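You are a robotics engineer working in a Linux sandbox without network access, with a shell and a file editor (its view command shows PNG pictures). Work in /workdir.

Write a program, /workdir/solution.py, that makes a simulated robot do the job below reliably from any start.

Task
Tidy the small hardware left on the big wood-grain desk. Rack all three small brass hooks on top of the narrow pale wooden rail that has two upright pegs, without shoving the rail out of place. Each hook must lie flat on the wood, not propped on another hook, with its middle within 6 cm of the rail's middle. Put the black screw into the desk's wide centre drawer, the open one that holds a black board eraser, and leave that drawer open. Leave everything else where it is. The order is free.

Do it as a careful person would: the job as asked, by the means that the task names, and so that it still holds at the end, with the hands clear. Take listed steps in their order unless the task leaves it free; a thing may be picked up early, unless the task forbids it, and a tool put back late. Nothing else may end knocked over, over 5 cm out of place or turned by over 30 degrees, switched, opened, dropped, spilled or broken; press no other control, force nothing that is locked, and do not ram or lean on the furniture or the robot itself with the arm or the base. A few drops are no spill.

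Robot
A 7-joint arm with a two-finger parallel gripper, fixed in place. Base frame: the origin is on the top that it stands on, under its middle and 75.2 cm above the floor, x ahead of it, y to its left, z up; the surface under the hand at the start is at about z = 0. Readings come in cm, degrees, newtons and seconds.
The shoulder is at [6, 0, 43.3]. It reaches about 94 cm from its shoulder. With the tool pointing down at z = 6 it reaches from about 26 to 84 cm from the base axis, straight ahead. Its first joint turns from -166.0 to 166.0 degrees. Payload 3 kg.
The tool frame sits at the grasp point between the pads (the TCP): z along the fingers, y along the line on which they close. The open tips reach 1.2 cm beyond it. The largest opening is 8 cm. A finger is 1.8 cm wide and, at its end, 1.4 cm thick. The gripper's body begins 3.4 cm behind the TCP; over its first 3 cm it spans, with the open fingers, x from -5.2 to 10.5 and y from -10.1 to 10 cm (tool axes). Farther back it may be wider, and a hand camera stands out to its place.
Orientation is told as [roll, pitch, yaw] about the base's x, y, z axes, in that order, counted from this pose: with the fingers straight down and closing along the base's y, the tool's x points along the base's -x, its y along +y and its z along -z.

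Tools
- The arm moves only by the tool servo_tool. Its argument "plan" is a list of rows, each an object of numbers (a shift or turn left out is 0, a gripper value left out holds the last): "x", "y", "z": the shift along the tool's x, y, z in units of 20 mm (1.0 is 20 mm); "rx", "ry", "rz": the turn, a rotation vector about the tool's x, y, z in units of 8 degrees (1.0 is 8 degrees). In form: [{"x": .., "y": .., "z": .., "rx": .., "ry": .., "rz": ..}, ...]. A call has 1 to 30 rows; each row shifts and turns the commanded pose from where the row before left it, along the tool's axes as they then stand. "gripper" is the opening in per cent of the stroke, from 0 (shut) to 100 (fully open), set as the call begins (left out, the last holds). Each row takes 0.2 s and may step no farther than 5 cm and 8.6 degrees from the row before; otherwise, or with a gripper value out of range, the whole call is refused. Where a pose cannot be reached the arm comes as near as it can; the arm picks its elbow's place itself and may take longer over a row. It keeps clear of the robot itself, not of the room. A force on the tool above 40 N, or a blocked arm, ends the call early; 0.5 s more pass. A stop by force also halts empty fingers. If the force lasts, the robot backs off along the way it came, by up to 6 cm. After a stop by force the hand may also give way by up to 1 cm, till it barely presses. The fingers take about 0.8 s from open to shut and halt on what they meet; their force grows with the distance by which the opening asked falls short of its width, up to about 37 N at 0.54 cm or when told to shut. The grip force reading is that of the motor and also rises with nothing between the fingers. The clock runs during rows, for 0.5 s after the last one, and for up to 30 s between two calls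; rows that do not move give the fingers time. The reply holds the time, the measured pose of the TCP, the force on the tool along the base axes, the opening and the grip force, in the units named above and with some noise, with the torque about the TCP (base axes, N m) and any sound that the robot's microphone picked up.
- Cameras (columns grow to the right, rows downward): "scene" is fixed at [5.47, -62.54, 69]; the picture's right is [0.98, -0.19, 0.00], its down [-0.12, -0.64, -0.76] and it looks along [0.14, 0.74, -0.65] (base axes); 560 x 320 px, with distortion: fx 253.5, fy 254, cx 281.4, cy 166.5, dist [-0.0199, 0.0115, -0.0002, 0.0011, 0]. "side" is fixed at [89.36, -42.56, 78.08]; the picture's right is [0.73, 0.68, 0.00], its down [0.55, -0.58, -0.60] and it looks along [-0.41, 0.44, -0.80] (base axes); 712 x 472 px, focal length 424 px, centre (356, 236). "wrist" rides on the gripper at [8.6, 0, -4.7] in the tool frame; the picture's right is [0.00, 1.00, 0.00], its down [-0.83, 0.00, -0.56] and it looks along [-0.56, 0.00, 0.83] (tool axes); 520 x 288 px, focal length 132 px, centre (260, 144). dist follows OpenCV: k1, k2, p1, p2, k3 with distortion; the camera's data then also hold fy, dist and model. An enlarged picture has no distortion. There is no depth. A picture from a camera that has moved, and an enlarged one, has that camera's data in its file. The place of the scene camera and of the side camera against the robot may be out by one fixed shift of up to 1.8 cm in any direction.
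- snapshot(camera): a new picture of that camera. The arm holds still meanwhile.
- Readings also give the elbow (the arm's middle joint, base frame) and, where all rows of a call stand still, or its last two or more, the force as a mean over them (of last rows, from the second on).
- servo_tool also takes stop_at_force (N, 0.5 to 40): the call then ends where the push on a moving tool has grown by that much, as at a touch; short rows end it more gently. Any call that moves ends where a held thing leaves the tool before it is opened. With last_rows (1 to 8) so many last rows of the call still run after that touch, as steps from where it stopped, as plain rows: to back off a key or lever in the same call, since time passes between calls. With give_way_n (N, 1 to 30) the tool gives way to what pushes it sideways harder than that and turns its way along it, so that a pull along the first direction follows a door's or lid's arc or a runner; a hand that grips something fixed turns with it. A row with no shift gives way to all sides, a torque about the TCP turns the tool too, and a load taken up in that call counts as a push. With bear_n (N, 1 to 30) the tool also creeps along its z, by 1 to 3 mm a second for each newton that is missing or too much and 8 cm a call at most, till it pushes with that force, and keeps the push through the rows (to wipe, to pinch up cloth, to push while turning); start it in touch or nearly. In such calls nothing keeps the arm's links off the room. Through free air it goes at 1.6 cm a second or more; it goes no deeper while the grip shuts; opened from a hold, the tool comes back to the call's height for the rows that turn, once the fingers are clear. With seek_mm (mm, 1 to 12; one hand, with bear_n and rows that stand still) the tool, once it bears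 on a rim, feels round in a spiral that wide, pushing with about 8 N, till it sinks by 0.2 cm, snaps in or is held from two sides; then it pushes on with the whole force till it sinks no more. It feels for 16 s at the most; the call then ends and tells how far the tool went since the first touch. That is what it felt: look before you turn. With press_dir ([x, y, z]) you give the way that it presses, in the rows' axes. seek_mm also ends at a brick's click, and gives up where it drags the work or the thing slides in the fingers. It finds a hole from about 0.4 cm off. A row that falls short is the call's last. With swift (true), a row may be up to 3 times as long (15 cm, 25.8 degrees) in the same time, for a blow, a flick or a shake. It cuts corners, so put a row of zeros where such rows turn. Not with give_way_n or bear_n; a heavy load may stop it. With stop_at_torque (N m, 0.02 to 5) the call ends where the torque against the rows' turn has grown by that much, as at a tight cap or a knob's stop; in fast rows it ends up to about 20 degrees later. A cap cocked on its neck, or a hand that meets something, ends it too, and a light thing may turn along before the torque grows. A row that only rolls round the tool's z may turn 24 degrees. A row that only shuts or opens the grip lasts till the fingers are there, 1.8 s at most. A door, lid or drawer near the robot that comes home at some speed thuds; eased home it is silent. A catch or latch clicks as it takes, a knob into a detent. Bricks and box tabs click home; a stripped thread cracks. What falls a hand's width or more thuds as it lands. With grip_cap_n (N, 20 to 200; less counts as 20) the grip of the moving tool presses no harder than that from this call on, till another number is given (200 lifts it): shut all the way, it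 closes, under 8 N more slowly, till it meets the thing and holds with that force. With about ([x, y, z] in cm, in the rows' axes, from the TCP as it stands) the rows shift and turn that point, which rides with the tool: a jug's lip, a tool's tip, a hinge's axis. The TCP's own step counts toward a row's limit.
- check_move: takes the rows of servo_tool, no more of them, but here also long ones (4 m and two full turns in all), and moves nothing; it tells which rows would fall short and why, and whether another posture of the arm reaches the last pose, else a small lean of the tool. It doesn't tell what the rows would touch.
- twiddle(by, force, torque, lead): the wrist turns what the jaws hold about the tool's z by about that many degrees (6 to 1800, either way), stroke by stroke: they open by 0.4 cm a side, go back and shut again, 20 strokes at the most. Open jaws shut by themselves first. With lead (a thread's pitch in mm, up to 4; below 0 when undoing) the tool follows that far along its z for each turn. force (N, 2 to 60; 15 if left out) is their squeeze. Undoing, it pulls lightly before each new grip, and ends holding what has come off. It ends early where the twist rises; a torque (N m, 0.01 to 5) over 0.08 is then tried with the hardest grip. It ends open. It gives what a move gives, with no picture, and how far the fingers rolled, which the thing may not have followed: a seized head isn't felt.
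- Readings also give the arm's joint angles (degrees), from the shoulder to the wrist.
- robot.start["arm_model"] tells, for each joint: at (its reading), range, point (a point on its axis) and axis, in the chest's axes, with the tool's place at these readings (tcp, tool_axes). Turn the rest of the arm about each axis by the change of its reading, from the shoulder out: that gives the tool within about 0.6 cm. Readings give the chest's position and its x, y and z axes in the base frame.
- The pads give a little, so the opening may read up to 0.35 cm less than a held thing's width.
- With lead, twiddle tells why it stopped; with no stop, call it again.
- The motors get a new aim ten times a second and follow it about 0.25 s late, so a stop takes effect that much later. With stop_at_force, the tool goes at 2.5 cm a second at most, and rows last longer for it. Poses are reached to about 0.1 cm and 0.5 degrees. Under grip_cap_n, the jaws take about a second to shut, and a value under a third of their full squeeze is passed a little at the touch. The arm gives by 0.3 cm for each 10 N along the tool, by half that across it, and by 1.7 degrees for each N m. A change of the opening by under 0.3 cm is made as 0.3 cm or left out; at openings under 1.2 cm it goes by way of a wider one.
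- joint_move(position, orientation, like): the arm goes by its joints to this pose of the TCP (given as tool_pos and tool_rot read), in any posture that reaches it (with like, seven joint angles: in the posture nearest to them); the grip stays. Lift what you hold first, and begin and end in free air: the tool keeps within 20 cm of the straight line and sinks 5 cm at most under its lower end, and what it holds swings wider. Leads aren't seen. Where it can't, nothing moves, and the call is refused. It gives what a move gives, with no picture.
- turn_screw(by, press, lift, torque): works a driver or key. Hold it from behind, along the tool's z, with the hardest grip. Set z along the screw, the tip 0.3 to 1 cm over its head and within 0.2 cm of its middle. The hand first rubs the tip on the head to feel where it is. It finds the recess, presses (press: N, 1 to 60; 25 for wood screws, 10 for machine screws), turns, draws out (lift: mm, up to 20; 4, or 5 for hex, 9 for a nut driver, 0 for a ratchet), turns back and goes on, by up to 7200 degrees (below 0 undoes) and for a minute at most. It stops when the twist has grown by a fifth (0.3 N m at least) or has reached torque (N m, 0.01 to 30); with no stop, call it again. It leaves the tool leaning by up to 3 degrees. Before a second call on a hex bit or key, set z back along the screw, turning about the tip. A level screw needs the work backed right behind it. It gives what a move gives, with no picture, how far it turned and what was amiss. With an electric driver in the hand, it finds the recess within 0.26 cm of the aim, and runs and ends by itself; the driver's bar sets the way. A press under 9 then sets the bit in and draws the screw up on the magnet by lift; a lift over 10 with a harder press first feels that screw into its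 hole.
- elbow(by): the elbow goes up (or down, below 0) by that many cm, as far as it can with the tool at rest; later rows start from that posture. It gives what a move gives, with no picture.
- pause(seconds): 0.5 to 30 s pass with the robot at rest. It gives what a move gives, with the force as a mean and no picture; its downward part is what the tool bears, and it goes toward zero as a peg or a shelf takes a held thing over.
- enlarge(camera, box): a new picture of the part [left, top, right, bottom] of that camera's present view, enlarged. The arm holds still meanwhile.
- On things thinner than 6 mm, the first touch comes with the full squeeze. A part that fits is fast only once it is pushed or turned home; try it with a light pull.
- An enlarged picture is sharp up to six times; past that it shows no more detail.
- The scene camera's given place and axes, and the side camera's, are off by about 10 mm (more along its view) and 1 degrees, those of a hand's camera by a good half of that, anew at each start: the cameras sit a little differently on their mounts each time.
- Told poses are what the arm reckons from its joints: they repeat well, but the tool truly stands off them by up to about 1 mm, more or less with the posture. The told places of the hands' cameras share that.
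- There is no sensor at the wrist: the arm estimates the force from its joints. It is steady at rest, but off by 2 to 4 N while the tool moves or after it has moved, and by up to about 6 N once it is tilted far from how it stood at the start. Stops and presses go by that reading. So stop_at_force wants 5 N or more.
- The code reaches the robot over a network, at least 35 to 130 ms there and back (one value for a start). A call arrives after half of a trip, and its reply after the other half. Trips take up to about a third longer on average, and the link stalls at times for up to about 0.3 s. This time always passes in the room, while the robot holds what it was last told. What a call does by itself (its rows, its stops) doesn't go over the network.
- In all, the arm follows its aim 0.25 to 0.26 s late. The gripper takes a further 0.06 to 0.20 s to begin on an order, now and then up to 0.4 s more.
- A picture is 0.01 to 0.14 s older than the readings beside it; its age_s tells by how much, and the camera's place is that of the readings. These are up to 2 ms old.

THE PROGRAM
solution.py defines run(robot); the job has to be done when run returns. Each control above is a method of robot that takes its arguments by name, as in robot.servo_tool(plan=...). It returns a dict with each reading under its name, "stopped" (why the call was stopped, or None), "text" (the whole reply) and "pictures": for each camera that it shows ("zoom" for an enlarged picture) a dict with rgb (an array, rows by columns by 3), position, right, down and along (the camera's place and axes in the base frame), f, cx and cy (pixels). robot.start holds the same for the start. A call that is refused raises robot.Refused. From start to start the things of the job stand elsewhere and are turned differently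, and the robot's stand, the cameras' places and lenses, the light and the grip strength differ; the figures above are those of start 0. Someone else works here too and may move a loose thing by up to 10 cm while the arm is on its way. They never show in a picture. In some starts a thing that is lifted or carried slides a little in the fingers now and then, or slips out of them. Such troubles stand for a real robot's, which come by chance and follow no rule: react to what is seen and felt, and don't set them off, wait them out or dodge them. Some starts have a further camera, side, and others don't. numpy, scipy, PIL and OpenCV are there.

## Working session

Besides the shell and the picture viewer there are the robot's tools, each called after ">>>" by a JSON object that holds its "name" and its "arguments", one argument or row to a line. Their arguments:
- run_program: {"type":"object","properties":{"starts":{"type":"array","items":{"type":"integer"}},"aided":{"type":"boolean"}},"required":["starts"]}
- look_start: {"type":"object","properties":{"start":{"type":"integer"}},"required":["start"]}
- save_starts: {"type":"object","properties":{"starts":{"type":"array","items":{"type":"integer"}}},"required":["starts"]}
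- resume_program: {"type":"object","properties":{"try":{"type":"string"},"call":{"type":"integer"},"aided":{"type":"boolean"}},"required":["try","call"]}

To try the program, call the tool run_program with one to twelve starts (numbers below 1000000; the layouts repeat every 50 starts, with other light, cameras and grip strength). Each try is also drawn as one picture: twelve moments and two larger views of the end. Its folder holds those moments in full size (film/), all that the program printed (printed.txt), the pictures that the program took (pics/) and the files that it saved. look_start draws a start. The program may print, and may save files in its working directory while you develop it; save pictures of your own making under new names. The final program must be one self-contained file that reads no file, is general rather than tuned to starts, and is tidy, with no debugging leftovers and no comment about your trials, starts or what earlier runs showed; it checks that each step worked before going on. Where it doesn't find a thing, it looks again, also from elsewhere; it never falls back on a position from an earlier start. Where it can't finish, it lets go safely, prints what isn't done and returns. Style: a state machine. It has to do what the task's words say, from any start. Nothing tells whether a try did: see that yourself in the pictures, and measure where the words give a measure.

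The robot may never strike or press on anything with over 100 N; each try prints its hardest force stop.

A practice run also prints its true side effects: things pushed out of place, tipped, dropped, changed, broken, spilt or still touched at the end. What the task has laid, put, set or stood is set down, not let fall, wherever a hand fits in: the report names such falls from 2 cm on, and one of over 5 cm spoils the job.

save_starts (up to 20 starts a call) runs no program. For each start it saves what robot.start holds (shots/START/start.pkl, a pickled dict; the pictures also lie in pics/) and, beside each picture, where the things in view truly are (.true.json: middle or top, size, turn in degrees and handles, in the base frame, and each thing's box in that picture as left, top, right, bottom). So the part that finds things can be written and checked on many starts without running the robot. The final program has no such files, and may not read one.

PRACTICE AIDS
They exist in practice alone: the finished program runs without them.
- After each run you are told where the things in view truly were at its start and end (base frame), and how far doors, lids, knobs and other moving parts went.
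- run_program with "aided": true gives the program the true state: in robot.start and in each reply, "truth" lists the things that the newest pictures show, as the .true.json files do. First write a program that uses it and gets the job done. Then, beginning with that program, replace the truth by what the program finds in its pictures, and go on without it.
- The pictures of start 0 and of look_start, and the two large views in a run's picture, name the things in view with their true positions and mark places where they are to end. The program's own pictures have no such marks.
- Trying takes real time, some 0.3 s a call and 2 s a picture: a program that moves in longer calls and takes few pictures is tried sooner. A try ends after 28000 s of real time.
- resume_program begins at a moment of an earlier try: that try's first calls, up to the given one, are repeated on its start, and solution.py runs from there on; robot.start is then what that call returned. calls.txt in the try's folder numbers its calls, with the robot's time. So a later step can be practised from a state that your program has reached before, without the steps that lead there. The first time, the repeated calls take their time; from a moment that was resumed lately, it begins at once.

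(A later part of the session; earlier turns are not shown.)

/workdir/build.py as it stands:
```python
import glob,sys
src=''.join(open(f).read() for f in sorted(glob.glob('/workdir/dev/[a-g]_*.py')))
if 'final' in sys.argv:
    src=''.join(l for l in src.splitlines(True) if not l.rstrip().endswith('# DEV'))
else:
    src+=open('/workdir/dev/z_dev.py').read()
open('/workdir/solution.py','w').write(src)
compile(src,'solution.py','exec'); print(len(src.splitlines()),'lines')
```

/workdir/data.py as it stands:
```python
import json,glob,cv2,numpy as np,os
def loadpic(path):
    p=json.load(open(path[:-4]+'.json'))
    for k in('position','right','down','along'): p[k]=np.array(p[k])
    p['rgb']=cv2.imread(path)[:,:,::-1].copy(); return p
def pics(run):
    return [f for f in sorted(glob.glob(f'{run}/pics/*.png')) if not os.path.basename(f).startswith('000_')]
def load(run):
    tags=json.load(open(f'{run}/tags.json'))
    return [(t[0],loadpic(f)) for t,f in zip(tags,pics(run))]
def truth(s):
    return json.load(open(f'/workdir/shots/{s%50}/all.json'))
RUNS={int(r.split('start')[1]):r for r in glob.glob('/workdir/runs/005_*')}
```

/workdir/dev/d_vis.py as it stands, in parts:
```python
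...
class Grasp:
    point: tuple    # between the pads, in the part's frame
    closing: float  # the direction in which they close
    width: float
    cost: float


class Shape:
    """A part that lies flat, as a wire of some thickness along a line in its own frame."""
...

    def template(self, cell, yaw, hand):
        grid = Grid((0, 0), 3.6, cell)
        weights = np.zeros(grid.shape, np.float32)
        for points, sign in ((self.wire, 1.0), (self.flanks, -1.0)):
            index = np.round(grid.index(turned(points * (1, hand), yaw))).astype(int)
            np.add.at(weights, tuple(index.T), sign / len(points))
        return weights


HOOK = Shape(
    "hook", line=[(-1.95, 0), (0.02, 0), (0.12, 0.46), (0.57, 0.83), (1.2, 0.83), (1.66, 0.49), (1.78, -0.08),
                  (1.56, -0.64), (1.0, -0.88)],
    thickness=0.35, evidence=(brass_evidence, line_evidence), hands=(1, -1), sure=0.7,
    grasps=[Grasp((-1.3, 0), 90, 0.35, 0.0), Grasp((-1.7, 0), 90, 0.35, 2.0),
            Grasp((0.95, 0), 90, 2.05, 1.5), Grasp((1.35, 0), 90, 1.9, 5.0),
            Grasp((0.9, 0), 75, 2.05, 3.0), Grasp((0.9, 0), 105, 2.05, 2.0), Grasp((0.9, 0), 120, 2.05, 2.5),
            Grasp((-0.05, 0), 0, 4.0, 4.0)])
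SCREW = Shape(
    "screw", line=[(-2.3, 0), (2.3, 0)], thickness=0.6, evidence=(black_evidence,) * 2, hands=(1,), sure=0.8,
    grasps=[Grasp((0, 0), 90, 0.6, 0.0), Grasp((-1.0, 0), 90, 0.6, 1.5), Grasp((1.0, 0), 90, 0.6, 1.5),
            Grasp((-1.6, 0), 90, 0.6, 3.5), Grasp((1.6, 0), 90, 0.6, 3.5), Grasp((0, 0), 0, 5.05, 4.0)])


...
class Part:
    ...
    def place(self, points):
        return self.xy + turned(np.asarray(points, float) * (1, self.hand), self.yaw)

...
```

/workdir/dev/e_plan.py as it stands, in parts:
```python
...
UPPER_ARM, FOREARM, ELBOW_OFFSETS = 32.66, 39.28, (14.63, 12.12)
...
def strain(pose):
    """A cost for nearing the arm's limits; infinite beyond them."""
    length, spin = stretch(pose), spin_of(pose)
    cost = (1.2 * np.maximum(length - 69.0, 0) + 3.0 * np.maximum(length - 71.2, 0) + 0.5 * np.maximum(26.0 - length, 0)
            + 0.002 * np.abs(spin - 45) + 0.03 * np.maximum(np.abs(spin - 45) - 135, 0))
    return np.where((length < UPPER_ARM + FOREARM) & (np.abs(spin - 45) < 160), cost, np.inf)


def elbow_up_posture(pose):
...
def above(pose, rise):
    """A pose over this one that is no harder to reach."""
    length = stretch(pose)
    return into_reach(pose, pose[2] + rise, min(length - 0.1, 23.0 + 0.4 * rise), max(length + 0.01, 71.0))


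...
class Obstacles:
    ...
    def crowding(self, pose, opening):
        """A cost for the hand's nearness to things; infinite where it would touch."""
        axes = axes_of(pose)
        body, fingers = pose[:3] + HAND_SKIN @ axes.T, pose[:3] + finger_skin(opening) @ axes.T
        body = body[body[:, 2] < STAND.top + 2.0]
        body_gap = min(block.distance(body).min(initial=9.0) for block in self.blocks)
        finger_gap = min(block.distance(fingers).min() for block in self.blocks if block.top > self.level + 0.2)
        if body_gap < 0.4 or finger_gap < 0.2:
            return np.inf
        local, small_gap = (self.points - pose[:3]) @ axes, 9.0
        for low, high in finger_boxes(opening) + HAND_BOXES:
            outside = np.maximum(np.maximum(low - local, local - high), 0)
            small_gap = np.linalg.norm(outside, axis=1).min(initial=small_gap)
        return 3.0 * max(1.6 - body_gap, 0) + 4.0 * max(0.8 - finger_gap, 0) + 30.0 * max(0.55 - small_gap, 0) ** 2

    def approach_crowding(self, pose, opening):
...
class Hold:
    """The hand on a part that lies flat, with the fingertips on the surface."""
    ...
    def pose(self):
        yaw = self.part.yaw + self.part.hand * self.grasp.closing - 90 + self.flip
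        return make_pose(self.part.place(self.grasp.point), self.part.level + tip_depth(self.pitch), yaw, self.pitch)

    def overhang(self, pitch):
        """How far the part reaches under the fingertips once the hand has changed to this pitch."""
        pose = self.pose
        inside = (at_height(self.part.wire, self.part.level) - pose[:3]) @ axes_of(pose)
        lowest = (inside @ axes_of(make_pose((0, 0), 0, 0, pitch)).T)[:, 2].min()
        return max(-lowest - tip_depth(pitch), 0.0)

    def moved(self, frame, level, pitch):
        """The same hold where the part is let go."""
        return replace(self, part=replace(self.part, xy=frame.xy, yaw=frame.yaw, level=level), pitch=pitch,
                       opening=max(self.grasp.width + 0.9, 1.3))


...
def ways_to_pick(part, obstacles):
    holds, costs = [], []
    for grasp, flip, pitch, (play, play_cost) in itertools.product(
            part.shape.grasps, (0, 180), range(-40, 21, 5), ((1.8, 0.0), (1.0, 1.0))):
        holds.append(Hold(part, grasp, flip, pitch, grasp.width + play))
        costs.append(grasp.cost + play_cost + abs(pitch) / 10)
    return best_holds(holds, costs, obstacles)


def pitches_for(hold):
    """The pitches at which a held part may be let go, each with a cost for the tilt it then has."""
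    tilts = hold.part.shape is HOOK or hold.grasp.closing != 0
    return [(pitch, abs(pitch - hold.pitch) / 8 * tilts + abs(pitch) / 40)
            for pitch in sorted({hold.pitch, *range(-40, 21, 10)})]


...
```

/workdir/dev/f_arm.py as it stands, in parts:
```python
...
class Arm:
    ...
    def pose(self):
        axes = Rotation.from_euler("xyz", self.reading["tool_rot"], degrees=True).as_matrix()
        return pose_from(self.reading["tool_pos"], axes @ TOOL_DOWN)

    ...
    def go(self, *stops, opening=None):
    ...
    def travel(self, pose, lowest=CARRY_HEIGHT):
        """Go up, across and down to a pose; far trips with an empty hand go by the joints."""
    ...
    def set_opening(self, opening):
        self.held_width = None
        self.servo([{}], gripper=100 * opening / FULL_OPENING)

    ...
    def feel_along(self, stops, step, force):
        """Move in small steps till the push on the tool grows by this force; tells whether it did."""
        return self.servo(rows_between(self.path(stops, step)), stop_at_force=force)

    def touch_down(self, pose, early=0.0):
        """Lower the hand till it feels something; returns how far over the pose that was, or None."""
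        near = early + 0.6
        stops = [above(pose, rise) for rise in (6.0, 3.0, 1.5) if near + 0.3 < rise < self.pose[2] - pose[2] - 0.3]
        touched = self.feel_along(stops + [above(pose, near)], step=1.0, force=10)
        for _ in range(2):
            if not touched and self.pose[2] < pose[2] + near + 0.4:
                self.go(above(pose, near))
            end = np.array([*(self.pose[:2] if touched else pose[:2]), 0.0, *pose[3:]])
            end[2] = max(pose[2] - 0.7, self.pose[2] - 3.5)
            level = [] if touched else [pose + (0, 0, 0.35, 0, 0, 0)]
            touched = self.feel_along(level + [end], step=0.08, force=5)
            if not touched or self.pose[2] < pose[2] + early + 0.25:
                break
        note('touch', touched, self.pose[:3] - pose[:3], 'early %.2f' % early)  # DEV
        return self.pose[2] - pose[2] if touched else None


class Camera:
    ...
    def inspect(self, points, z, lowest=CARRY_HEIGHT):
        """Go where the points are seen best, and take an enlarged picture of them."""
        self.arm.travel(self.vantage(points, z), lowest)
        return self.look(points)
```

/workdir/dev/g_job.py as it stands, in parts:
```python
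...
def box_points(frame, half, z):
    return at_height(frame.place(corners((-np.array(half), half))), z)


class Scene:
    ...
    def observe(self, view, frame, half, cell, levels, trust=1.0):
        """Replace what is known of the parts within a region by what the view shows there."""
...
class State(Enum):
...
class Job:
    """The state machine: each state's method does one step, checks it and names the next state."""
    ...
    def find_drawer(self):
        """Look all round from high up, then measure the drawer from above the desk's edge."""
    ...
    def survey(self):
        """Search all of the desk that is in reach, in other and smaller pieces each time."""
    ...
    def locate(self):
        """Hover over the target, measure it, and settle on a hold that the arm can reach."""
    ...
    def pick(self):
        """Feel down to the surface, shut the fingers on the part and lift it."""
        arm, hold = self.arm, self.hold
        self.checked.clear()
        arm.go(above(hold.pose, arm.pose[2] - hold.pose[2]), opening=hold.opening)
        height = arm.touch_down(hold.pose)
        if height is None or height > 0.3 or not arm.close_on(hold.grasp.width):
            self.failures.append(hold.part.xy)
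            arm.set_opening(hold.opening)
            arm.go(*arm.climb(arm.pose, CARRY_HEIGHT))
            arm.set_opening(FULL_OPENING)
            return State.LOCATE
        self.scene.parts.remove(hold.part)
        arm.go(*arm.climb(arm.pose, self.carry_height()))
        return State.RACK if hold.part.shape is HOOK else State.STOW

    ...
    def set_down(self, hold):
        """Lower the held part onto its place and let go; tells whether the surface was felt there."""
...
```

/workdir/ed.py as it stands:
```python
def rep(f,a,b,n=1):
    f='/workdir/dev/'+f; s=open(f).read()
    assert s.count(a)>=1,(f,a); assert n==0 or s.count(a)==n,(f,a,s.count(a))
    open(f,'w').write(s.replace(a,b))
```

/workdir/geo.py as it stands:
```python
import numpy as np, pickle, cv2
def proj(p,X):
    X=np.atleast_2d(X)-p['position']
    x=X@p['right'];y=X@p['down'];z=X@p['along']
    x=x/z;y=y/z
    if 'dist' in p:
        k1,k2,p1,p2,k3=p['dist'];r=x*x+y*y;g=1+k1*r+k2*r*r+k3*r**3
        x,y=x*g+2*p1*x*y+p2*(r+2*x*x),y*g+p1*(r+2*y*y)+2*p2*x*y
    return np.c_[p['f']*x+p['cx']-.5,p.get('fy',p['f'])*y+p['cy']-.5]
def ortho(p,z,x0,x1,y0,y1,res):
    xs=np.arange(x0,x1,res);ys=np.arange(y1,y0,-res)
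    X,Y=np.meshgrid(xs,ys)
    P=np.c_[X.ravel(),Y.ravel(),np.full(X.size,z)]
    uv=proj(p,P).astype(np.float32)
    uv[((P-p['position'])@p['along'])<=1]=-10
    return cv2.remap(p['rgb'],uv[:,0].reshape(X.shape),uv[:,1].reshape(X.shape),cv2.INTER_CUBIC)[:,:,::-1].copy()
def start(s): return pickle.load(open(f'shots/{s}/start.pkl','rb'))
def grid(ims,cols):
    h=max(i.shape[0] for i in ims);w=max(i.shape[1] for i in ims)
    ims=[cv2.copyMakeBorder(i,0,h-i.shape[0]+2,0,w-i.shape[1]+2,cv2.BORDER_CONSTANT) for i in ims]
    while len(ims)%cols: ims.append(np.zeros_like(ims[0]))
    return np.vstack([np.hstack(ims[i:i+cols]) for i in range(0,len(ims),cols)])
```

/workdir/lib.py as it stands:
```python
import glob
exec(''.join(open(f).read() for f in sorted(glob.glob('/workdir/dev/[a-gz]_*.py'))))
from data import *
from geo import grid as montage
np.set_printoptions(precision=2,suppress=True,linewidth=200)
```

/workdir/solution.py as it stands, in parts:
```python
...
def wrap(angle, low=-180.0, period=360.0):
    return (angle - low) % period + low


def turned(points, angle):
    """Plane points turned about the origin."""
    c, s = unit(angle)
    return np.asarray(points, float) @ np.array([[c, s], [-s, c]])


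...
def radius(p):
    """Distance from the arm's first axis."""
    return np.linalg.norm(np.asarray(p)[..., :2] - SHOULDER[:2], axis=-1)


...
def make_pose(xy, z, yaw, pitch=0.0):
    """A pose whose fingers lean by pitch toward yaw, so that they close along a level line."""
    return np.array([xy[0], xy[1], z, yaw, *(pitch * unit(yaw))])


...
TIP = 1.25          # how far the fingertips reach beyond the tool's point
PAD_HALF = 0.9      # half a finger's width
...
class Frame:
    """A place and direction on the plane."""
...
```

```bash
cd /workdir; grep -n "====\|^rail F\|^parts\|^found.*\[(\|^clutter\|^slot\|^touch\|ERROR" runs/007_start33/log.txt | cut -c1-230 | head -70
```

```text
1:==== FIND_DRAWER clock 0
21:==== SURVEY clock 19
76:rail Frame(xy=([38.84, 33.59]), yaw=(71.7058944030693))
79:parts [('screw', ([85.91, 27.4 ]), 171, 0.0, 1.0), ('hook', ([44.32, 34.91]), 53, 0.0, 0.95), ('hook', ([37.63, -4.58]), 163, 0.0, 0.94), ('hook', ([65.52, 45.37]), 70, 0.0, 0.9), ('screw', ([33.09,  6.42]), 46, 0.0, 0.62)]
80:==== CHOOSE clock 57
81:==== LOCATE clock 57
90:found screw 0.0 [(([85.89, 27.43]), 171, 1, 1.0)]
93:clutter 0 hold (Grasp(point=(1.0, 0), closing=90, width=0.6, cost=1.5), 0, -35, 2.4, ([ 84.91,  27.59,   1.54, 170.9 ,  34.56,  -5.54]))
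94:==== PICK clock 74
101:touch True [ 0.06  0.05 -0.05] early 0.00
106:==== STOW clock 86
118:touch True [ 0.02  0.1  -0.05] early 0.86
123:==== CHECK_DRAWER clock 109
129:found screw -8.7 [(([ 82.34, -15.58]), 315, 1, 1.0)]
130:==== CHOOSE clock 111
131:==== CHECK_RAIL clock 111
138:rail Frame(xy=([38.86, 33.62]), yaw=(71.76390359247308))
142:==== CHOOSE clock 116
143:==== LOCATE clock 116
148:found hook 0.0 [(([44.33, 34.87]), 412, 1, 0.98)]
150:clutter 0 hold None
151:==== CHOOSE clock 120
152:==== LOCATE clock 120
157:found hook 0.0 [(([65.46, 45.25]), 70, 1, 0.96)]
161:clutter 0 hold (Grasp(point=(-1.3, 0), closing=90, width=0.35, cost=0.0), 0, 0, 2.15, ([65.02, 44.03,  1.25, 70.08,  0.  ,  0.  ]))
162:==== PICK clock 123
169:touch True [ 0.08  0.02 -0.02] early 0.00
174:==== RACK clock 136
180:rail Frame(xy=([38.87, 33.56]), yaw=(71.7594023586941))
185:slot (([ 3.24, -0.  ]), (90.0), 0, ([ 41.12,  36.23,   4.25, 161.76,  -0.  ,   0.  ]))
192:touch True [ 0.08  0.   -0.01] early 0.00
197:==== CHECK_RAIL clock 151
203:rail Frame(xy=([38.87, 33.59]), yaw=(71.75848828015992))
204:found hook 3.0 [(([39.87, 36.5 ]), 162, 1, 0.97)]
207:==== CHOOSE clock 152
208:==== LOCATE clock 152
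216:found hook 0.0 [(([37.63, -4.5 ]), 161, 1, 1.0)]
220:clutter 0 hold (Grasp(point=(-1.3, 0), closing=90, width=0.35, cost=0.0), 180, 0, 2.15, ([ 38.86,  -4.92,   1.25, 341.1 ,   0.  ,  -0.  ]))
221:==== PICK clock 159
228:touch True [ 0.09 -0.01 -0.02] early 0.00
233:==== RACK clock 172
239:rail Frame(xy=([38.73, 33.65]), yaw=(71.6506099378611))
240:found hook 3.0 [(([39.72, 36.55]), 162, 1, 0.95)]
244:slot (([-0.29, -0.  ]), (90.0), 0, ([ 39.87,  32.96,   4.25, 341.65,   0.  ,  -0.  ]))
251:touch True [-0.02  0.01 -0.03] early 0.00
256:==== CHECK_RAIL clock 186
262:rail Frame(xy=([38.73, 33.57]), yaw=(71.64201394606917))
263:found hook 3.0 [(([38.55, 33.32]), 162, 1, 0.97), (([39.73, 36.48]), 162, 1, 0.94)]
266:==== CHOOSE clock 187
267:==== LOCATE clock 187
272:found hook 0.0 [(([44.31, 34.91]), 412, 1, 0.99)]
274:clutter 0 hold None
275:==== CHOOSE clock 190
276:==== LOCATE clock 190
281:found hook 0.0 [(([44.3 , 34.89]), 412, 1, 1.0)]
283:clutter 0 hold None
284:==== CHOOSE clock 193
285:==== SURVEY clock 193
330:rail Frame(xy=([38.75, 33.55]), yaw=(71.71764025603485))
331:found hook 3.0 [(([38.56, 33.32]), 161, 1, 0.97), (([39.73, 36.47]), 162, 1, 0.96)]
333:parts [('screw', ([ 82.34, -15.58]), 315, -8.7, 1.0), ('hook', ([38.56, 33.32]), 161, 3.0, 0.97), ('hook', ([39.73, 36.47]), 162, 3.0, 0.96), ('hook', ([44.29, 34.87]), 53, 0.0, 0.85)]
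334:==== CHECK_DRAWER clock 226
343:found screw -8.7 [(([ 82.28, -15.59]), 316, 1, 1.0)]
344:==== CHOOSE clock 248
345:==== SURVEY clock 248
394:rail Frame(xy=([38.74, 33.56]), yaw=(71.75577169986175))
395:found hook 3.0 [(([38.56, 33.28]), 161, 1, 0.95), (([39.72, 36.48]), 162, 1, 0.93)]
397:parts [('screw', ([ 82.28, -15.59]), 316, -8.7, 1.0), ('hook', ([38.56, 33.28]), 161, 3.0, 0.95), ('hook', ([39.72, 36.48]), 162, 3.0, 0.93), ('screw', ([ 33.76, -50.56]), 45, 0.0, 0.76), ('screw', ([33.08,  6.35]), 47, 0.0, 0
398:==== CHECK_DRAWER clock 289
407:found screw -8.7 [(([ 82.34, -15.58]), 315, 1, 1.0)]
```

```bash
cd /workdir; grep -n "====\|^rail F\|^clutter\|^slot\|^touch\|ERROR\|^check\|Error\|line [0-9]" runs/007_start38/log.txt | cut -c1-200 | sed -n '20,100p'
```

```text
148:clutter 0 hold (Grasp(point=(-1.3, 0), closing=90, width=0.35, cost=0.0), 180, 0, 2.15, ([ 45.33,   1.93,   1.25, 424.74,   0.  ,   0.  ]))
149:==== PICK clock 125
156:touch True [0.01 0.02 0.03] early 0.00
161:==== RACK clock 139
167:rail Frame(xy=([27.93,  0.71]), yaw=(159.37350120937094))
171:check [ 26.73   2.55   4.25 429.37   0.     0.  ] d 22.0 spin 62 every row is in reach
172:slot (([ 1.77, -0.  ]), (90.0), 0, ([ 26.73,   2.55,   4.25, 429.37,   0.  ,   0.  ]))
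179:touch False [0.27 0.09 0.22] early 0.00
182:==== RACK clock 154
188:rail Frame(xy=([27.89,  0.71]), yaw=(159.38941617416856))
192:check [ 26.7    2.55   4.25 429.39   0.     0.  ] d 22.0 spin 62 every row is in reach
193:slot (([ 1.77, -0.  ]), (90.0), 0, ([ 26.7 ,   2.55,   4.25, 429.39,   0.  ,   0.  ]))
200:touch False [0.05 0.08 0.41] early 0.00
203:==== RACK clock 167
209:rail Frame(xy=([27.93,  0.71]), yaw=(159.37941483098018))
213:check [ 26.73   2.55   4.25 429.38   0.     0.  ] d 22.0 spin 62 every row is in reach
214:slot (([1.77, 0.  ]), (90.0), 0, ([ 26.73,   2.55,   4.25, 429.38,   0.  ,   0.  ]))
221:touch False [ 0.11 -0.12  0.06] early 0.00
224:==== RACK clock 181
230:rail Frame(xy=([27.89,  0.69]), yaw=(159.37818749842978))
234:check [ 26.69   2.53   4.25 429.38   0.     0.  ] d 22.0 spin 62 every row is in reach
235:slot (([ 1.77, -0.  ]), (90.0), 0, ([ 26.69,   2.53,   4.25, 429.38,   0.  ,   0.  ]))
242:touch False [0.12 0.04 0.5 ] early 0.00
245:==== RECOVER clock 194
254:touch True [0.01 0.06 0.1 ] early 0.00
259:==== SEARCH clock 208
270:rail Frame(xy=([27.93,  0.71]), yaw=(159.3729881467111))
275:==== CHOOSE clock 214
276:==== CHECK_RAIL clock 214
282:rail Frame(xy=([27.9 ,  0.73]), yaw=(159.39950664538532))
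286:==== CHOOSE clock 217
287:==== LOCATE clock 217
298:check [ 33.43 -20.5    1.25 343.25   0.    -0.  ] d 33.2 spin 20 every row is in reach
299:clutter 0 hold (Grasp(point=(-1.3, 0), closing=90, width=0.35, cost=0.0), 180, 0, 2.15, ([ 33.43, -20.5 ,   1.25, 343.25,   0.  ,  -0.  ]))
300:==== PICK clock 223
307:touch True [-0.   -0.02  0.01] early 0.00
312:==== RACK clock 236
318:rail Frame(xy=([27.92,  0.71]), yaw=(159.38984557579593))
322:check [ 26.73   2.55   4.25 429.39   0.     0.  ] d 22.0 spin 62 every row is in reach
323:slot (([ 1.77, -0.  ]), (90.0), 0, ([ 26.73,   2.55,   4.25, 429.39,   0.  ,   0.  ]))
330:touch False [0.06 0.07 0.59] early 0.00
333:==== RACK clock 250
339:rail Frame(xy=([27.89,  0.71]), yaw=(159.38767619415125))
343:check [ 26.7    2.55   4.25 429.39   0.     0.  ] d 22.0 spin 62 every row is in reach
344:slot (([1.77, 0.  ]), (90.0), 0, ([ 26.7 ,   2.55,   4.25, 429.39,   0.  ,   0.  ]))
351:touch False [ 0.14 -0.03  0.8 ] early 0.00
354:==== RACK clock 262
360:rail Frame(xy=([27.9 ,  0.66]), yaw=(159.33367890715814))
364:check [ 26.71   2.5    4.25 429.33   0.     0.  ] d 22.0 spin 62 every row is in reach
365:slot (([1.77, 0.  ]), (90.0), 0, ([ 26.71,   2.5 ,   4.25, 429.33,   0.  ,   0.  ]))
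372:touch False [0.12 0.02 0.26] early 0.00
375:==== RACK clock 276
381:rail Frame(xy=([27.88,  0.68]), yaw=(159.34030121646293))
385:check [ 26.68   2.52   4.25 429.34   0.     0.  ] d 21.9 spin 62 every row is in reach
386:slot (([1.77, 0.  ]), (90.0), 0, ([ 26.68,   2.52,   4.25, 429.34,   0.  ,   0.  ]))
393:touch False [ 0.2  -0.01  0.4 ] early 0.00
396:==== RECOVER clock 288
405:touch True [-0.   -0.05  0.06] early 0.00
410:==== SEARCH clock 304
422:rail Frame(xy=([27.92,  0.7 ]), yaw=(159.36356043055702))
427:==== CHOOSE clock 310
428:==== LOCATE clock 310
436:check [ 47.89  29.06   1.25 429.37   0.     0.  ] d 47.3 spin 35 every row is in reach
437:clutter 0 hold (Grasp(point=(-1.3, 0), closing=90, width=0.35, cost=0.0), 180, 0, 2.15, ([ 47.89,  29.06,   1.25, 429.37,   0.  ,   0.  ]))
438:==== PICK clock 314
445:touch True [ 0.02 -0.02  0.05] early 0.00
450:==== RACK clock 327
456:rail Frame(xy=([27.95,  0.7 ]), yaw=(159.36223770931798))
460:check [ 26.75   2.54   4.25 429.36   0.     0.  ] d 22.0 spin 62 every row is in reach
461:slot (([1.77, 0.  ]), (90.0), 0, ([ 26.75,   2.54,   4.25, 429.36,   0.  ,   0.  ]))
468:touch False [0.23 0.04 0.27] early 0.00
471:==== RACK clock 342
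477:rail Frame(xy=([27.9 ,  0.71]), yaw=(159.36071228553118))
481:check [ 26.7    2.55   4.25 429.36   0.     0.  ] d 22.0 spin 62 every row is in reach
482:slot (([1.77, 0.  ]), (90.0), 0, ([ 26.7 ,   2.55,   4.25, 429.36,   0.  ,   0.  ]))
489:touch True [0.12 0.02 0.03] early 0.00
494:==== CHECK_RAIL clock 359
500:rail Frame(xy=([28.01,  0.64]), yaw=(159.34232474196114))
504:==== CHOOSE clock 361
505:==== LOCATE clock 361
515:check [ 45.5    1.85   1.39 424.21  -4.35  -9.  ] d 38.6 spin 62 every row is in reach
```

```bash
cd /workdir; sed -n '172,203p' runs/007_start38/log.txt | grep -v "found\|ranked\|steps" | cut -c1-330; sed -n '482,492p' runs/007_start38/log.txt | cut -c1-300;  grep -n "limit at" runs/007_start8/log.txt | cut -c1-250; head -45 runs/007_start12/log.txt | grep -v "^go\|^   t"
```

```text
slot (([ 1.77, -0.  ]), (90.0), 0, ([ 26.73,   2.55,   4.25, 429.37,   0.  ,   0.  ]))
go [ 31.1    3.09   8.05 429.37   0.     0.  ]
   t143.1 [31.11  3.1   8.08 69.   -0.17 -0.15] w0.25 F [0.1 0.4 0. ] q [ 38  36 -39 167 -55 -26 -13]   
   t146.4 [27.54  2.62  4.86 69.7   0.2   0.25] w0.25 F [-0.5 -0.3  0.7] q [ 12  40  -6 173  -7 -33 -56] {'stop_at_force': 10}  
go [ 27.53   2.65   4.85 429.37   0.     0.  ]
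   t147.4 [27.56  2.65  4.75 69.1  -0.26 -0.12] w0.25 F [-0.7 -0.7  0.8] q [ 12  40  -6 172  -6 -32 -56]   
   t152.2 [27.    2.64  4.47 69.6  -0.58 -0.42] w0.25 F [-0.4  0.1  0.2] q [  4  41   4 173   6 -33 -67] {'stop_at_force': 5}  
touch False [0.27 0.09 0.22] early 0.00
go [30.97  3.14  8.05 69.6  -0.58 -0.42]
   t153.6 [30.89  3.11  8.07 69.6  -0.76 -0.04] w0.25 F [-0.5 -0.5 -0.2] q [  4  27   4 173   6 -19 -67]   
==== RACK clock 154
go [ 33.57   8.51   8.55  71.86  -4.67 -14.25]
   t155.2 [ 33.61   8.5    8.53  71.89  -4.85 -14.51] w0.25 F [-0.6 -2.8  1.1] q [ 62  28 -26 162  31   6 -66]   
  [pic 23]
rail Frame(xy=([27.89,  0.71]), yaw=(159.38941617416856))
check [ 26.7    2.55   4.25 429.39   0.     0.  ] d 22.0 spin 62 every row is in reach
slot (([ 1.77, -0.  ]), (90.0), 0, ([ 26.7 ,   2.55,   4.25, 429.39,   0.  ,   0.  ]))
go [ 31.07   3.09   8.05 429.39   0.     0.  ]
   t157.9 [31.1   3.09  8.11 69.5   0.04  0.09] w0.25 F [-0.1  0.9 -0.4] q [ -1  28  11 172  15 -20 -75]   
   t160.5 [27.53  2.68  4.77 69.1   0.04  0.09] w0.25 F [-0.7  0.2  0.3] q [  6  40   2 173   2 -32 -64] {'stop_at_force': 10}  
go [ 27.49   2.65   4.85 429.39   0.     0.  ]
   t161.4 [27.48  2.58  4.87 69.5   0.34 -0.23] w0.25 F [-0.7 -0.5 -0.1] q [  6  40   1 173   2 -33 -64]   
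   t165.7 [26.75  2.63  4.66 69.5  -0.69  0.15] w0.25 F [-0.3 -0.7 -0.4] q [ 10  40  -4 173  -5 -33 -58] {'stop_at_force': 5}  
touch False [0.05 0.08 0.41] early 0.00
go [30.52  3.11  8.05 69.5  -0.69  0.15]
   t167.1 [30.55  3.02  8.02 69.5  -0.69  0.15] w0.25 F [ 0.2 -0.9  0.3] q [ 10  27  -4 173  -6 -20 -58]   
==== RACK clock 167
slot (([1.77, 0.  ]), (90.0), 0, ([ 26.7 ,   2.55,   4.25, 429.36,   0.  ,   0.  ]))
go [ 31.07   3.09   8.05 429.36   0.     0.  ]
   t346.1 [31.05  3.06  8.02 69.3   0.13  0.06] w0.25 F [-0.8 -1.  -0.3] q [ -1  28  12 172  15 -20 -75]   
   t348.6 [27.56  2.7   4.9  69.3   0.13  0.06] w0.25 F [-1.7  0.8  0.6] q [  0  40   9 173  10 -33 -72] {'stop_at_force': 10}  
go [ 27.5    2.65   4.85 429.36   0.     0.  ]
   t349.6 [27.49  2.63  4.8  69.3   0.13  0.06] w0.25 F [-1.3  0.8  0.5] q [ -1  40   8 173  10 -33 -72]   
   t355.5 [26.82  2.57  4.28 69.5  -0.87 -0.32] w0.25 F [-0.6  0.1  1.4] q [  7  41   0 173   1 -33 -63] {'stop_at_force': 5} stopped in row 25: the force on the tool changed by as much as was asked; the commanded pose now lies on the row's line, as far along as the tool got 
touch True [0.12 0.02 0.03] early 0.00
   t356.5 [26.83  2.57  4.29 69.5  -0.87 -0.32] w1.34 F [-0.6  0.4  1.3] q [  7  41   0 173   1 -33 -63] {'gripper': 16.25}  
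go [31.    3.08  8.05 69.5  -0.87 -0.32]
   t357.9 [30.95  3.07  8.09 69.5  -0.87 -0.32] w1.34 F [-1.4  0.6  0.8] q [  7  26   0 173   1 -18 -63]   
271:   t197.8 [  58.46   66.36    1.56 -142.53   31.49   24.35] w3.83 F [-0.7  1.7  1.1] q [  57   99  -15   31   -7   13 -147] {'stop_at_force': 5} stopped in row 10: the force on the tool passed its limit at 40 N (the readings are from after the st
==== FIND_DRAWER clock 0
  [pic 1]
  [pic 2]
  [pic 3]
  [pic 4]
edge score 1.58
  [pic 5]
front score 0.57
drawer None
==== FIND_DRAWER clock 15
  [pic 6]
  [pic 7]
  [pic 8]
  [pic 9]
edge score 1.58
  [pic 10]
front score 0.59
drawer None
==== FIND_DRAWER clock 34
  [pic 11]
```

```bash
cd /workdir; python - <<'E'
from lib import *
a=pics('runs/007_start4'); b=pics('runs/007_start12')
ims=[cv2.imread(f) for f in (a[15],a[16],b[4],b[9],b[14])]
cv2.imwrite('view/a.png',montage(ims,2))
E
grep -n "^drawer\|^front\|^edge" runs/007_start12/log.txt | cut -c1-250
```

```text
14:edge score 1.58
18:front score 0.57
19:drawer None
33:edge score 1.58
38:front score 0.59
39:drawer None
53:edge score 1.57
58:front score 0.83
59:drawer Drawer(edge=Frame(xy=([54.95, 54.74]), yaw=(-0.4199135662431807)), length=(19.75), eraser=Block(frame=Frame(xy=([61.73, 41.1 ]), yaw=7.345212936401367), half=([2.65, 6.01]), top=-5.7, bottom=-99.0))
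92:front score 0.87
93:drawer Drawer(edge=Frame(xy=([54.94, 54.99]), yaw=(-0.02399055402994985)), length=(19.74999999999999), eraser=Block(frame=Frame(xy=([61.9 , 41.14]), yaw=7.101066589355469), half=([2.69, 6.04]), top=-5.7, bottom=-99.0))
```

View /workdir/view/a.png

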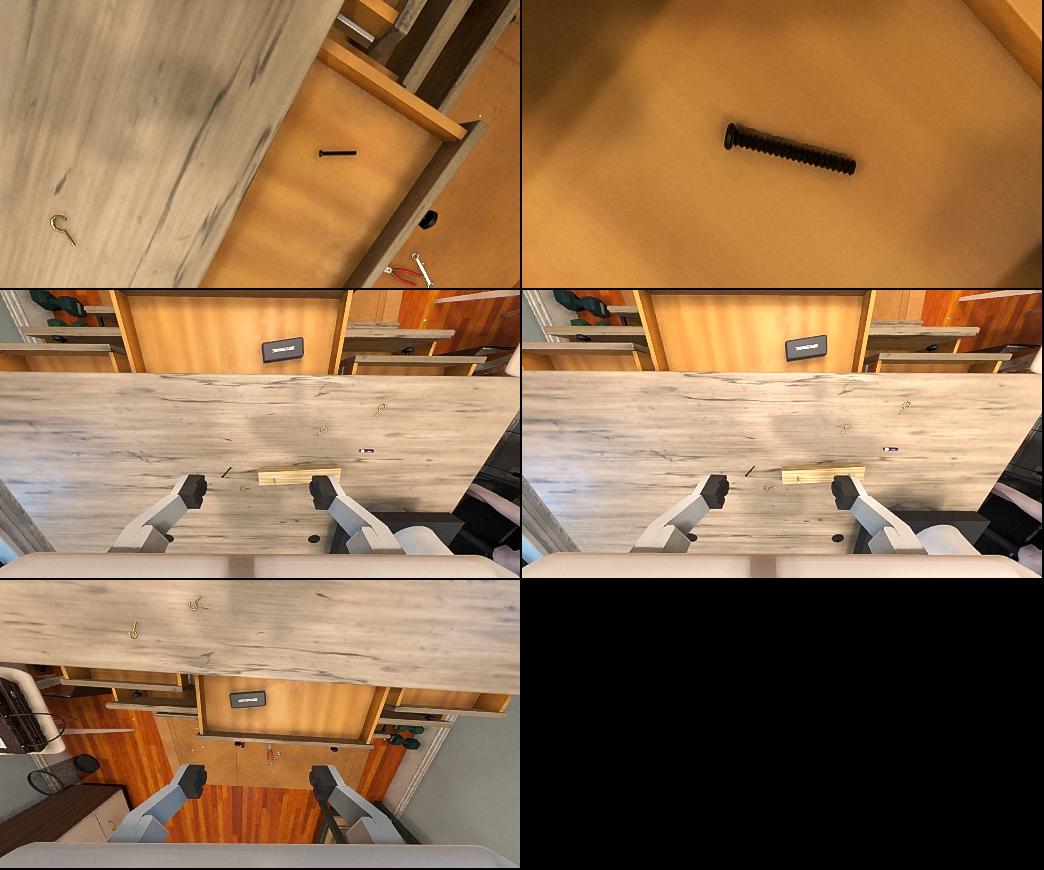

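```bash
cd /workdir; python - <<'E'
from ed import rep
rep('d_vis.py','''    width: float
    cost: float

''','''    width: float
    cost: float
    skew: float = 0.0   # the hand comes down turned by this much, and the closing pads swing the part into line

''')
rep('d_vis.py','''    def template(self, cell, yaw, hand):
''','''    def span(self, grasp):
        """The least opening at which the fingers come down clear of the part."""
        across, along = turned(self.wire - grasp.point, -grasp.closing - grasp.skew).T
        return 2 * np.abs(across[np.abs(along) < PAD_HALF + 0.25]).max() + self.thickness

    def template(self, cell, yaw, hand):
''')
rep('d_vis.py','''            Grasp((-0.05, 0), 0, 4.0, 4.0)])
''','''            *(Grasp((-0.05, y), turn, 4.0, 4.0 + abs(turn) / 8 + 4 * abs(y))
              for y in (-0.4, 0, 0.4) for turn in (-20, -10, 0, 10, 20)),
            *(Grasp((-1.4, 0), 90, 0.35, 4.0 + abs(skew) / 8, skew) for skew in (-55, -40, -20, 20, 40, 55))])
''')
rep('d_vis.py','''    grasps=[Grasp((0, 0), 90, 0.6, 0.0), Grasp((-1.0, 0), 90, 0.6, 1.5), Grasp((1.0, 0), 90, 0.6, 1.5),
            Grasp((-1.6, 0), 90, 0.6, 3.5), Grasp((1.6, 0), 90, 0.6, 3.5), Grasp((0, 0), 0, 5.05, 4.0)])
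''','''    grasps=[*(Grasp((x, 0), 90, 0.7, 1.4 * x ** 2 + abs(skew) / 8, skew)
              for x in (-1.6, -1.0, 0, 1.0, 1.6) for skew in (-60, -40, -20, 0, 20, 40, 60)),
            *(Grasp((0, y), turn, 5.05, 4.0 + abs(turn) / 5 + 4 * abs(y))
              for y in (-0.6, 0, 0.6) for turn in (-12, 0, 12))])
''')
rep('e_plan.py','''        yaw = self.part.yaw + self.part.hand * self.grasp.closing - 90 + self.flip
''','''        yaw = self.part.yaw + self.part.hand * (self.grasp.closing + self.grasp.skew) - 90 + self.flip
''')
rep('e_plan.py','''    def overhang(self, pitch):
''','''    def closed(self):
        """The hold once the pads have shut."""
        part, point = self.part, self.part.place(self.grasp.point)
        swing = part.hand * self.grasp.skew
        return replace(self, part=replace(part, xy=point + turned(part.xy - point, swing), yaw=part.yaw + swing),
                       grasp=replace(self.grasp, skew=0.0))

    def overhang(self, pitch):
''')
rep('e_plan.py','''        holds.append(Hold(part, grasp, flip, pitch, grasp.width + play))
        costs.append(grasp.cost + play_cost + abs(pitch) / 10)
''','''        holds.append(Hold(part, grasp, flip, pitch, part.shape.span(grasp) + play))
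        costs.append(grasp.cost + play_cost + abs(pitch) / 10 * (1 + abs(grasp.skew) / 20))
''')
rep('e_plan.py','hold.grasp.closing != 0','hold.grasp.closing == 90')
rep('e_plan.py','if body_gap < 0.4 or finger_gap < 0.2:','if body_gap < 0.25 or finger_gap < 0.1:')
rep('e_plan.py','''        return 3.0 * max(1.6 - body_gap, 0) + 4.0 * max(0.8 - finger_gap, 0) + 30.0 * max(0.55 - small_gap, 0) ** 2
''','''        return (3.0 * max(1.6 - body_gap, 0) + 20.0 * max(0.5 - body_gap, 0) + 30.0 * max(0.55 - small_gap, 0) ** 2
                + 4.0 * max(0.8 - finger_gap, 0) + 30.0 * max(0.3 - finger_gap, 0))
''')
rep('e_plan.py','''    cost = (1.2 * np.maximum(length - 69.0, 0) + 3.0 * np.maximum(length - 71.2, 0) + 0.5 * np.maximum(26.0 - length, 0)
            + 0.002 * np.abs(spin - 45) + 0.03 * np.maximum(np.abs(spin - 45) - 135, 0))
    return np.where((length < UPPER_ARM + FOREARM) & (np.abs(spin - 45) < 160), cost, np.inf)
''','''    cost = (1.2 * np.maximum(length - 69.0, 0) + 3.0 * np.maximum(length - 71.2, 0)
            + 0.5 * np.maximum(26.0 - length, 0) + 3.0 * np.maximum(23.8 - length, 0)
            + 0.002 * np.abs(spin - 45) + 0.03 * np.maximum(np.abs(spin - 45) - 135, 0))
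    return np.where((length > 22.7) & (length < UPPER_ARM + FOREARM) & (np.abs(spin - 45) < 160), cost, np.inf)
''')
rep('e_plan.py','min(length - 0.1, 23.0 + 0.4 * rise)','min(length - 0.1, 23.5 + 0.4 * rise)')
rep('g_job.py','''        self.scene.parts.remove(hold.part)
''','''        self.scene.parts.remove(hold.part)
        self.hold = hold.closed()
''')
rep('f_arm.py','pose + (0, 0, 0.35, 0, 0, 0)','pose + (0, 0, 0.25, 0, 0, 0)')
rep('f_arm.py','step=0.08','step=0.06')
E
cat > dev/probe4.py <<'E'

def run(robot):
    job = Job(robot); arm, cam, sc = job.arm, job.camera, job.scene
    try:
        job.visits[State.FIND_DRAWER] = job.visits[State.SURVEY] = 1
        job.find_drawer(); job.survey(); E = sc.drawer.edge
        print('edge', E, sc.drawer.length)
        def probe(x, y, yaw, opening=0.0):
            p = make_pose(E.place([x, y]), 4.0, E.yaw + yaw)
            arm.travel(p + (0, 0, 4, 0, 0, 0)); arm.go(p - (0, 0, 5.5, 0, 0, 0), opening=opening)
            t = arm.feel_along([p - (0, 0, 12, 0, 0, 0)], 0.15, 5)
            print('probe', x, y, yaw, t, 'tip z %.2f' % (arm.pose[2] - TIP))
            arm.go(p + (0, 0, 4, 0, 0, 0))
        probe(8, -29.6, 180); probe(8, -27.0, 180); probe(8, -26.0, 180); probe(8, -21, 180); probe(8, 32.5, 180)
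        probe(sc.drawer.length + 0.9, 0, 0); probe(sc.drawer.length - 2, 0, 0); probe(12, 0, 180)
        arm.set_opening(8)
        ims = []
        trials = [(SCREW, 0, 60), (SCREW, 1.0, -40), (SCREW, None, 12), (HOOK, -1.4, 55), (HOOK, -1.4, -55), (HOOK, -1.4, -40), (HOOK, -1.4, 40), (HOOK, None, 20), (HOOK, None, -20)]
        for shape, x, ang in trials:
            part = max((p for p in sc.parts if p.shape is shape and p.level == 0 and p.score > 0.8 and radius(p.xy) < 75), key=lambda p: np.linalg.norm(p.xy - sc.rail.xy))
            g = [g for g in shape.grasps if (g.point[0] == x and g.skew == ang) or (x is None and g.closing == ang and g.point[1] > 0)][0]
            keep = shape.grasps; shape.grasps = [g]; job.target = part
            st = job.locate()
            if st is State.PICK:
                h0 = job.hold; st = job.pick(); w = arm.reading['grip_width']
                if arm.holding:
                    h = job.hold; ok = job.set_down(h.moved(Frame(h.part.xy, h.part.yaw), 0.0, h.pitch))
                    v = cam.inspect(box_points(Frame(h.part.xy, 0.0), (5, 5), 0.0), 10.0)
                    sc.observe(v, Frame(h.part.xy, 0.0), 6.0, 0.07, (0.0,))
                    q = min((p for p in sc.parts if p.shape is shape), key=lambda p: np.linalg.norm(p.xy - h.part.xy))
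                    print(shape.name, x, ang, 'pitch', h0.pitch, 'open %.1f w %.2f' % (h0.opening, w), ok, 'off', turned(q.xy - h.part.xy, -h.part.yaw), 'turn %.0f' % wrap(q.yaw - h.part.yaw, -90, 180), q.hand * h.part.hand)
                else: print(shape.name, x, ang, 'not held', w)
            else: print(shape.name, x, ang, st)
            shape.grasps = keep
    except Exception:
        print(_tb.format_exc()[-500:])
    open('log.txt', 'w').write('\n'.join(_LOG))
E
python build.py; cat dev/probe4.py >> solution.py
```

```text
1557 lines
```

>>> {"name": "run_program", "arguments": {
  "starts": [0]
}}

```text
start 0: the program ran to its end; ended at 412 s after 229 calls; force stops 1, the hardest at 40 N; side effects: none; picture: runs/008_start0/film.png
truly, at the start (base frame, cm): cup hook middle [41.3, 1.8, 0.2], turned 161.0 degrees; dowel rail middle [55.7, 10.2, 1.5], turned 103.0 degrees; cup hook middle [43.5, 9.3, 0.2], turned 141.0 degrees; cup hook middle [50.5, 41.6, 0.2], turned 11.0 degrees; cabinet screw middle [35.1, 12.6, 0.5], turned -72.0 degrees; center drawer top [65.0, 0.0, -8.7], turned 90.0 degrees; right rail dowel middle [53.9, 18.0, 3.6], slid to 0.0 (shut 0.0, open 1.2); left rail dowel middle [57.5, 2.4, 3.6], slid to 0.0 (shut 0.0, open 1.2); AAA battery middle [38.0, -8.9, 0.5], turned 90.0 degrees; center drawer middle [62.7, 0.0, -8.2], slid to 24.0 (shut 0.0, open 30.0); board eraser middle [67.0, -14.0, -7.2], turned 98.0 degrees
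truly, at the end (base frame, cm): cup hook middle [41.3, 1.8, 0.2], turned 161.0 degrees; dowel rail middle [55.7, 10.2, 1.5], turned 103.0 degrees; cup hook middle [43.5, 9.3, 0.2], turned 141.0 degrees; cup hook middle [51.4, 41.5, 0.2], turned 172.0 degrees; cabinet screw middle [35.9, 11.7, 0.5], turned -52.0 degrees; center drawer top [65.1, 0.0, -8.7], turned 90.0 degrees; right top drawer middle [46.2, 53.5, -10.3], slid to 9.8 (shut 0.0, open 38.0); right middle drawer middle [52.8, 53.5, -28.2], slid to 16.5 (shut 0.0, open 38.0); left rail dowel middle [57.5, 2.4, 3.6], slid to 0.0 (shut 0.0, open 1.2); center drawer middle [62.8, 0.0, -8.2], slid to 24.08 (shut 0.0, open 30.0)
truly, parts that move: right rail dowel slides from 0 (shut) to 12 (open) mm: 0 at the start, 0 to 0 on the way, 0 at the end; left rail dowel slides from 0 (shut) to 12 (open) mm: 0 at the start, 0 to 0 on the way, 0 at the end; center drawer slides from 0 (shut) to 300 (open) mm: 240 at the start, 240 to 240.8 on the way, 240.8 at the end; left top drawer slides from 0 (shut) to 380 (open) mm: 78 at the start, 78 to 78 on the way, 78 at the end; left middle drawer slides from 0 (shut) to 380 (open) mm: 170 at the start, 170 to 170 on the way, 170 at the end; right top drawer slides from 0 (shut) to 380 (open) mm: 98 at the start, 98 to 98 on the way, 98 at the end; right middle drawer slides from 0 (shut) to 380 (open) mm: 165 at the start, 165 to 165 on the way, 165 at the end
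edge Frame(xy=array([60.06,  0.01]), yaw=np.float64(0.1698236860958686)) 19.74999999999999
probe 8 -29.6 180 True tip z -4.80
probe 8 -27.0 180 True tip z -8.23
probe 8 -26.0 180 True tip z -8.71
probe 8 -21 180 True tip z -5.72
probe 8 32.5 180 True tip z -7.55
probe 20.649999999999988 0 0 True tip z -3.99
probe 17.74999999999999 0 0 True tip z -8.70
probe 12 0 180 True tip z -8.69
screw 0 60 pitch 0 open 6.4 w 0.87 True off [-1.38  0.  ] turn 1 1
screw 1.0 -40 pitch 0 open 4.3 w 0.87 True off [-0.22 -0.08] turn -1 1
screw None 12 pitch 0 open 7.1 w 4.90 True off [0.14 0.05] turn 1 1
hook -1.4 55 not held 7.98
hook -1.4 -55 pitch 0 open 6.8 w 0.23 True off [ 0.12 -0.04] turn 0 1
hook -1.4 -40 pitch 0 open 5.2 w 0.23 True off [0.58 0.05] turn 0 1
hook -1.4 40 pitch 0 open 3.1 w 0.25 True off [-0.25 -0.01] turn 0 1
le "solution.py", line 1428, in set_down
    height = arm.touch_down(hold.pose, early)
  File "solution.py", line 1038, in touch_down
    touched = self.feel_along(stops + [above(pose, near)], step=1.0, force=10)
  File "solution.py", line 1032, in feel_along
    return self.servo(rows_between(self.path(stops, step)), stop_at_force=force)
           ~~~~~~~~~~^^^^^^^^^^^^^^^^^^^^^^^^^^^^^^^^^^^^^^^^^^^^^^^^^^^^^^^^^^^
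  File "solution.py", line 975, in servo
    raise Slipped
<run_path>.Slipped
```

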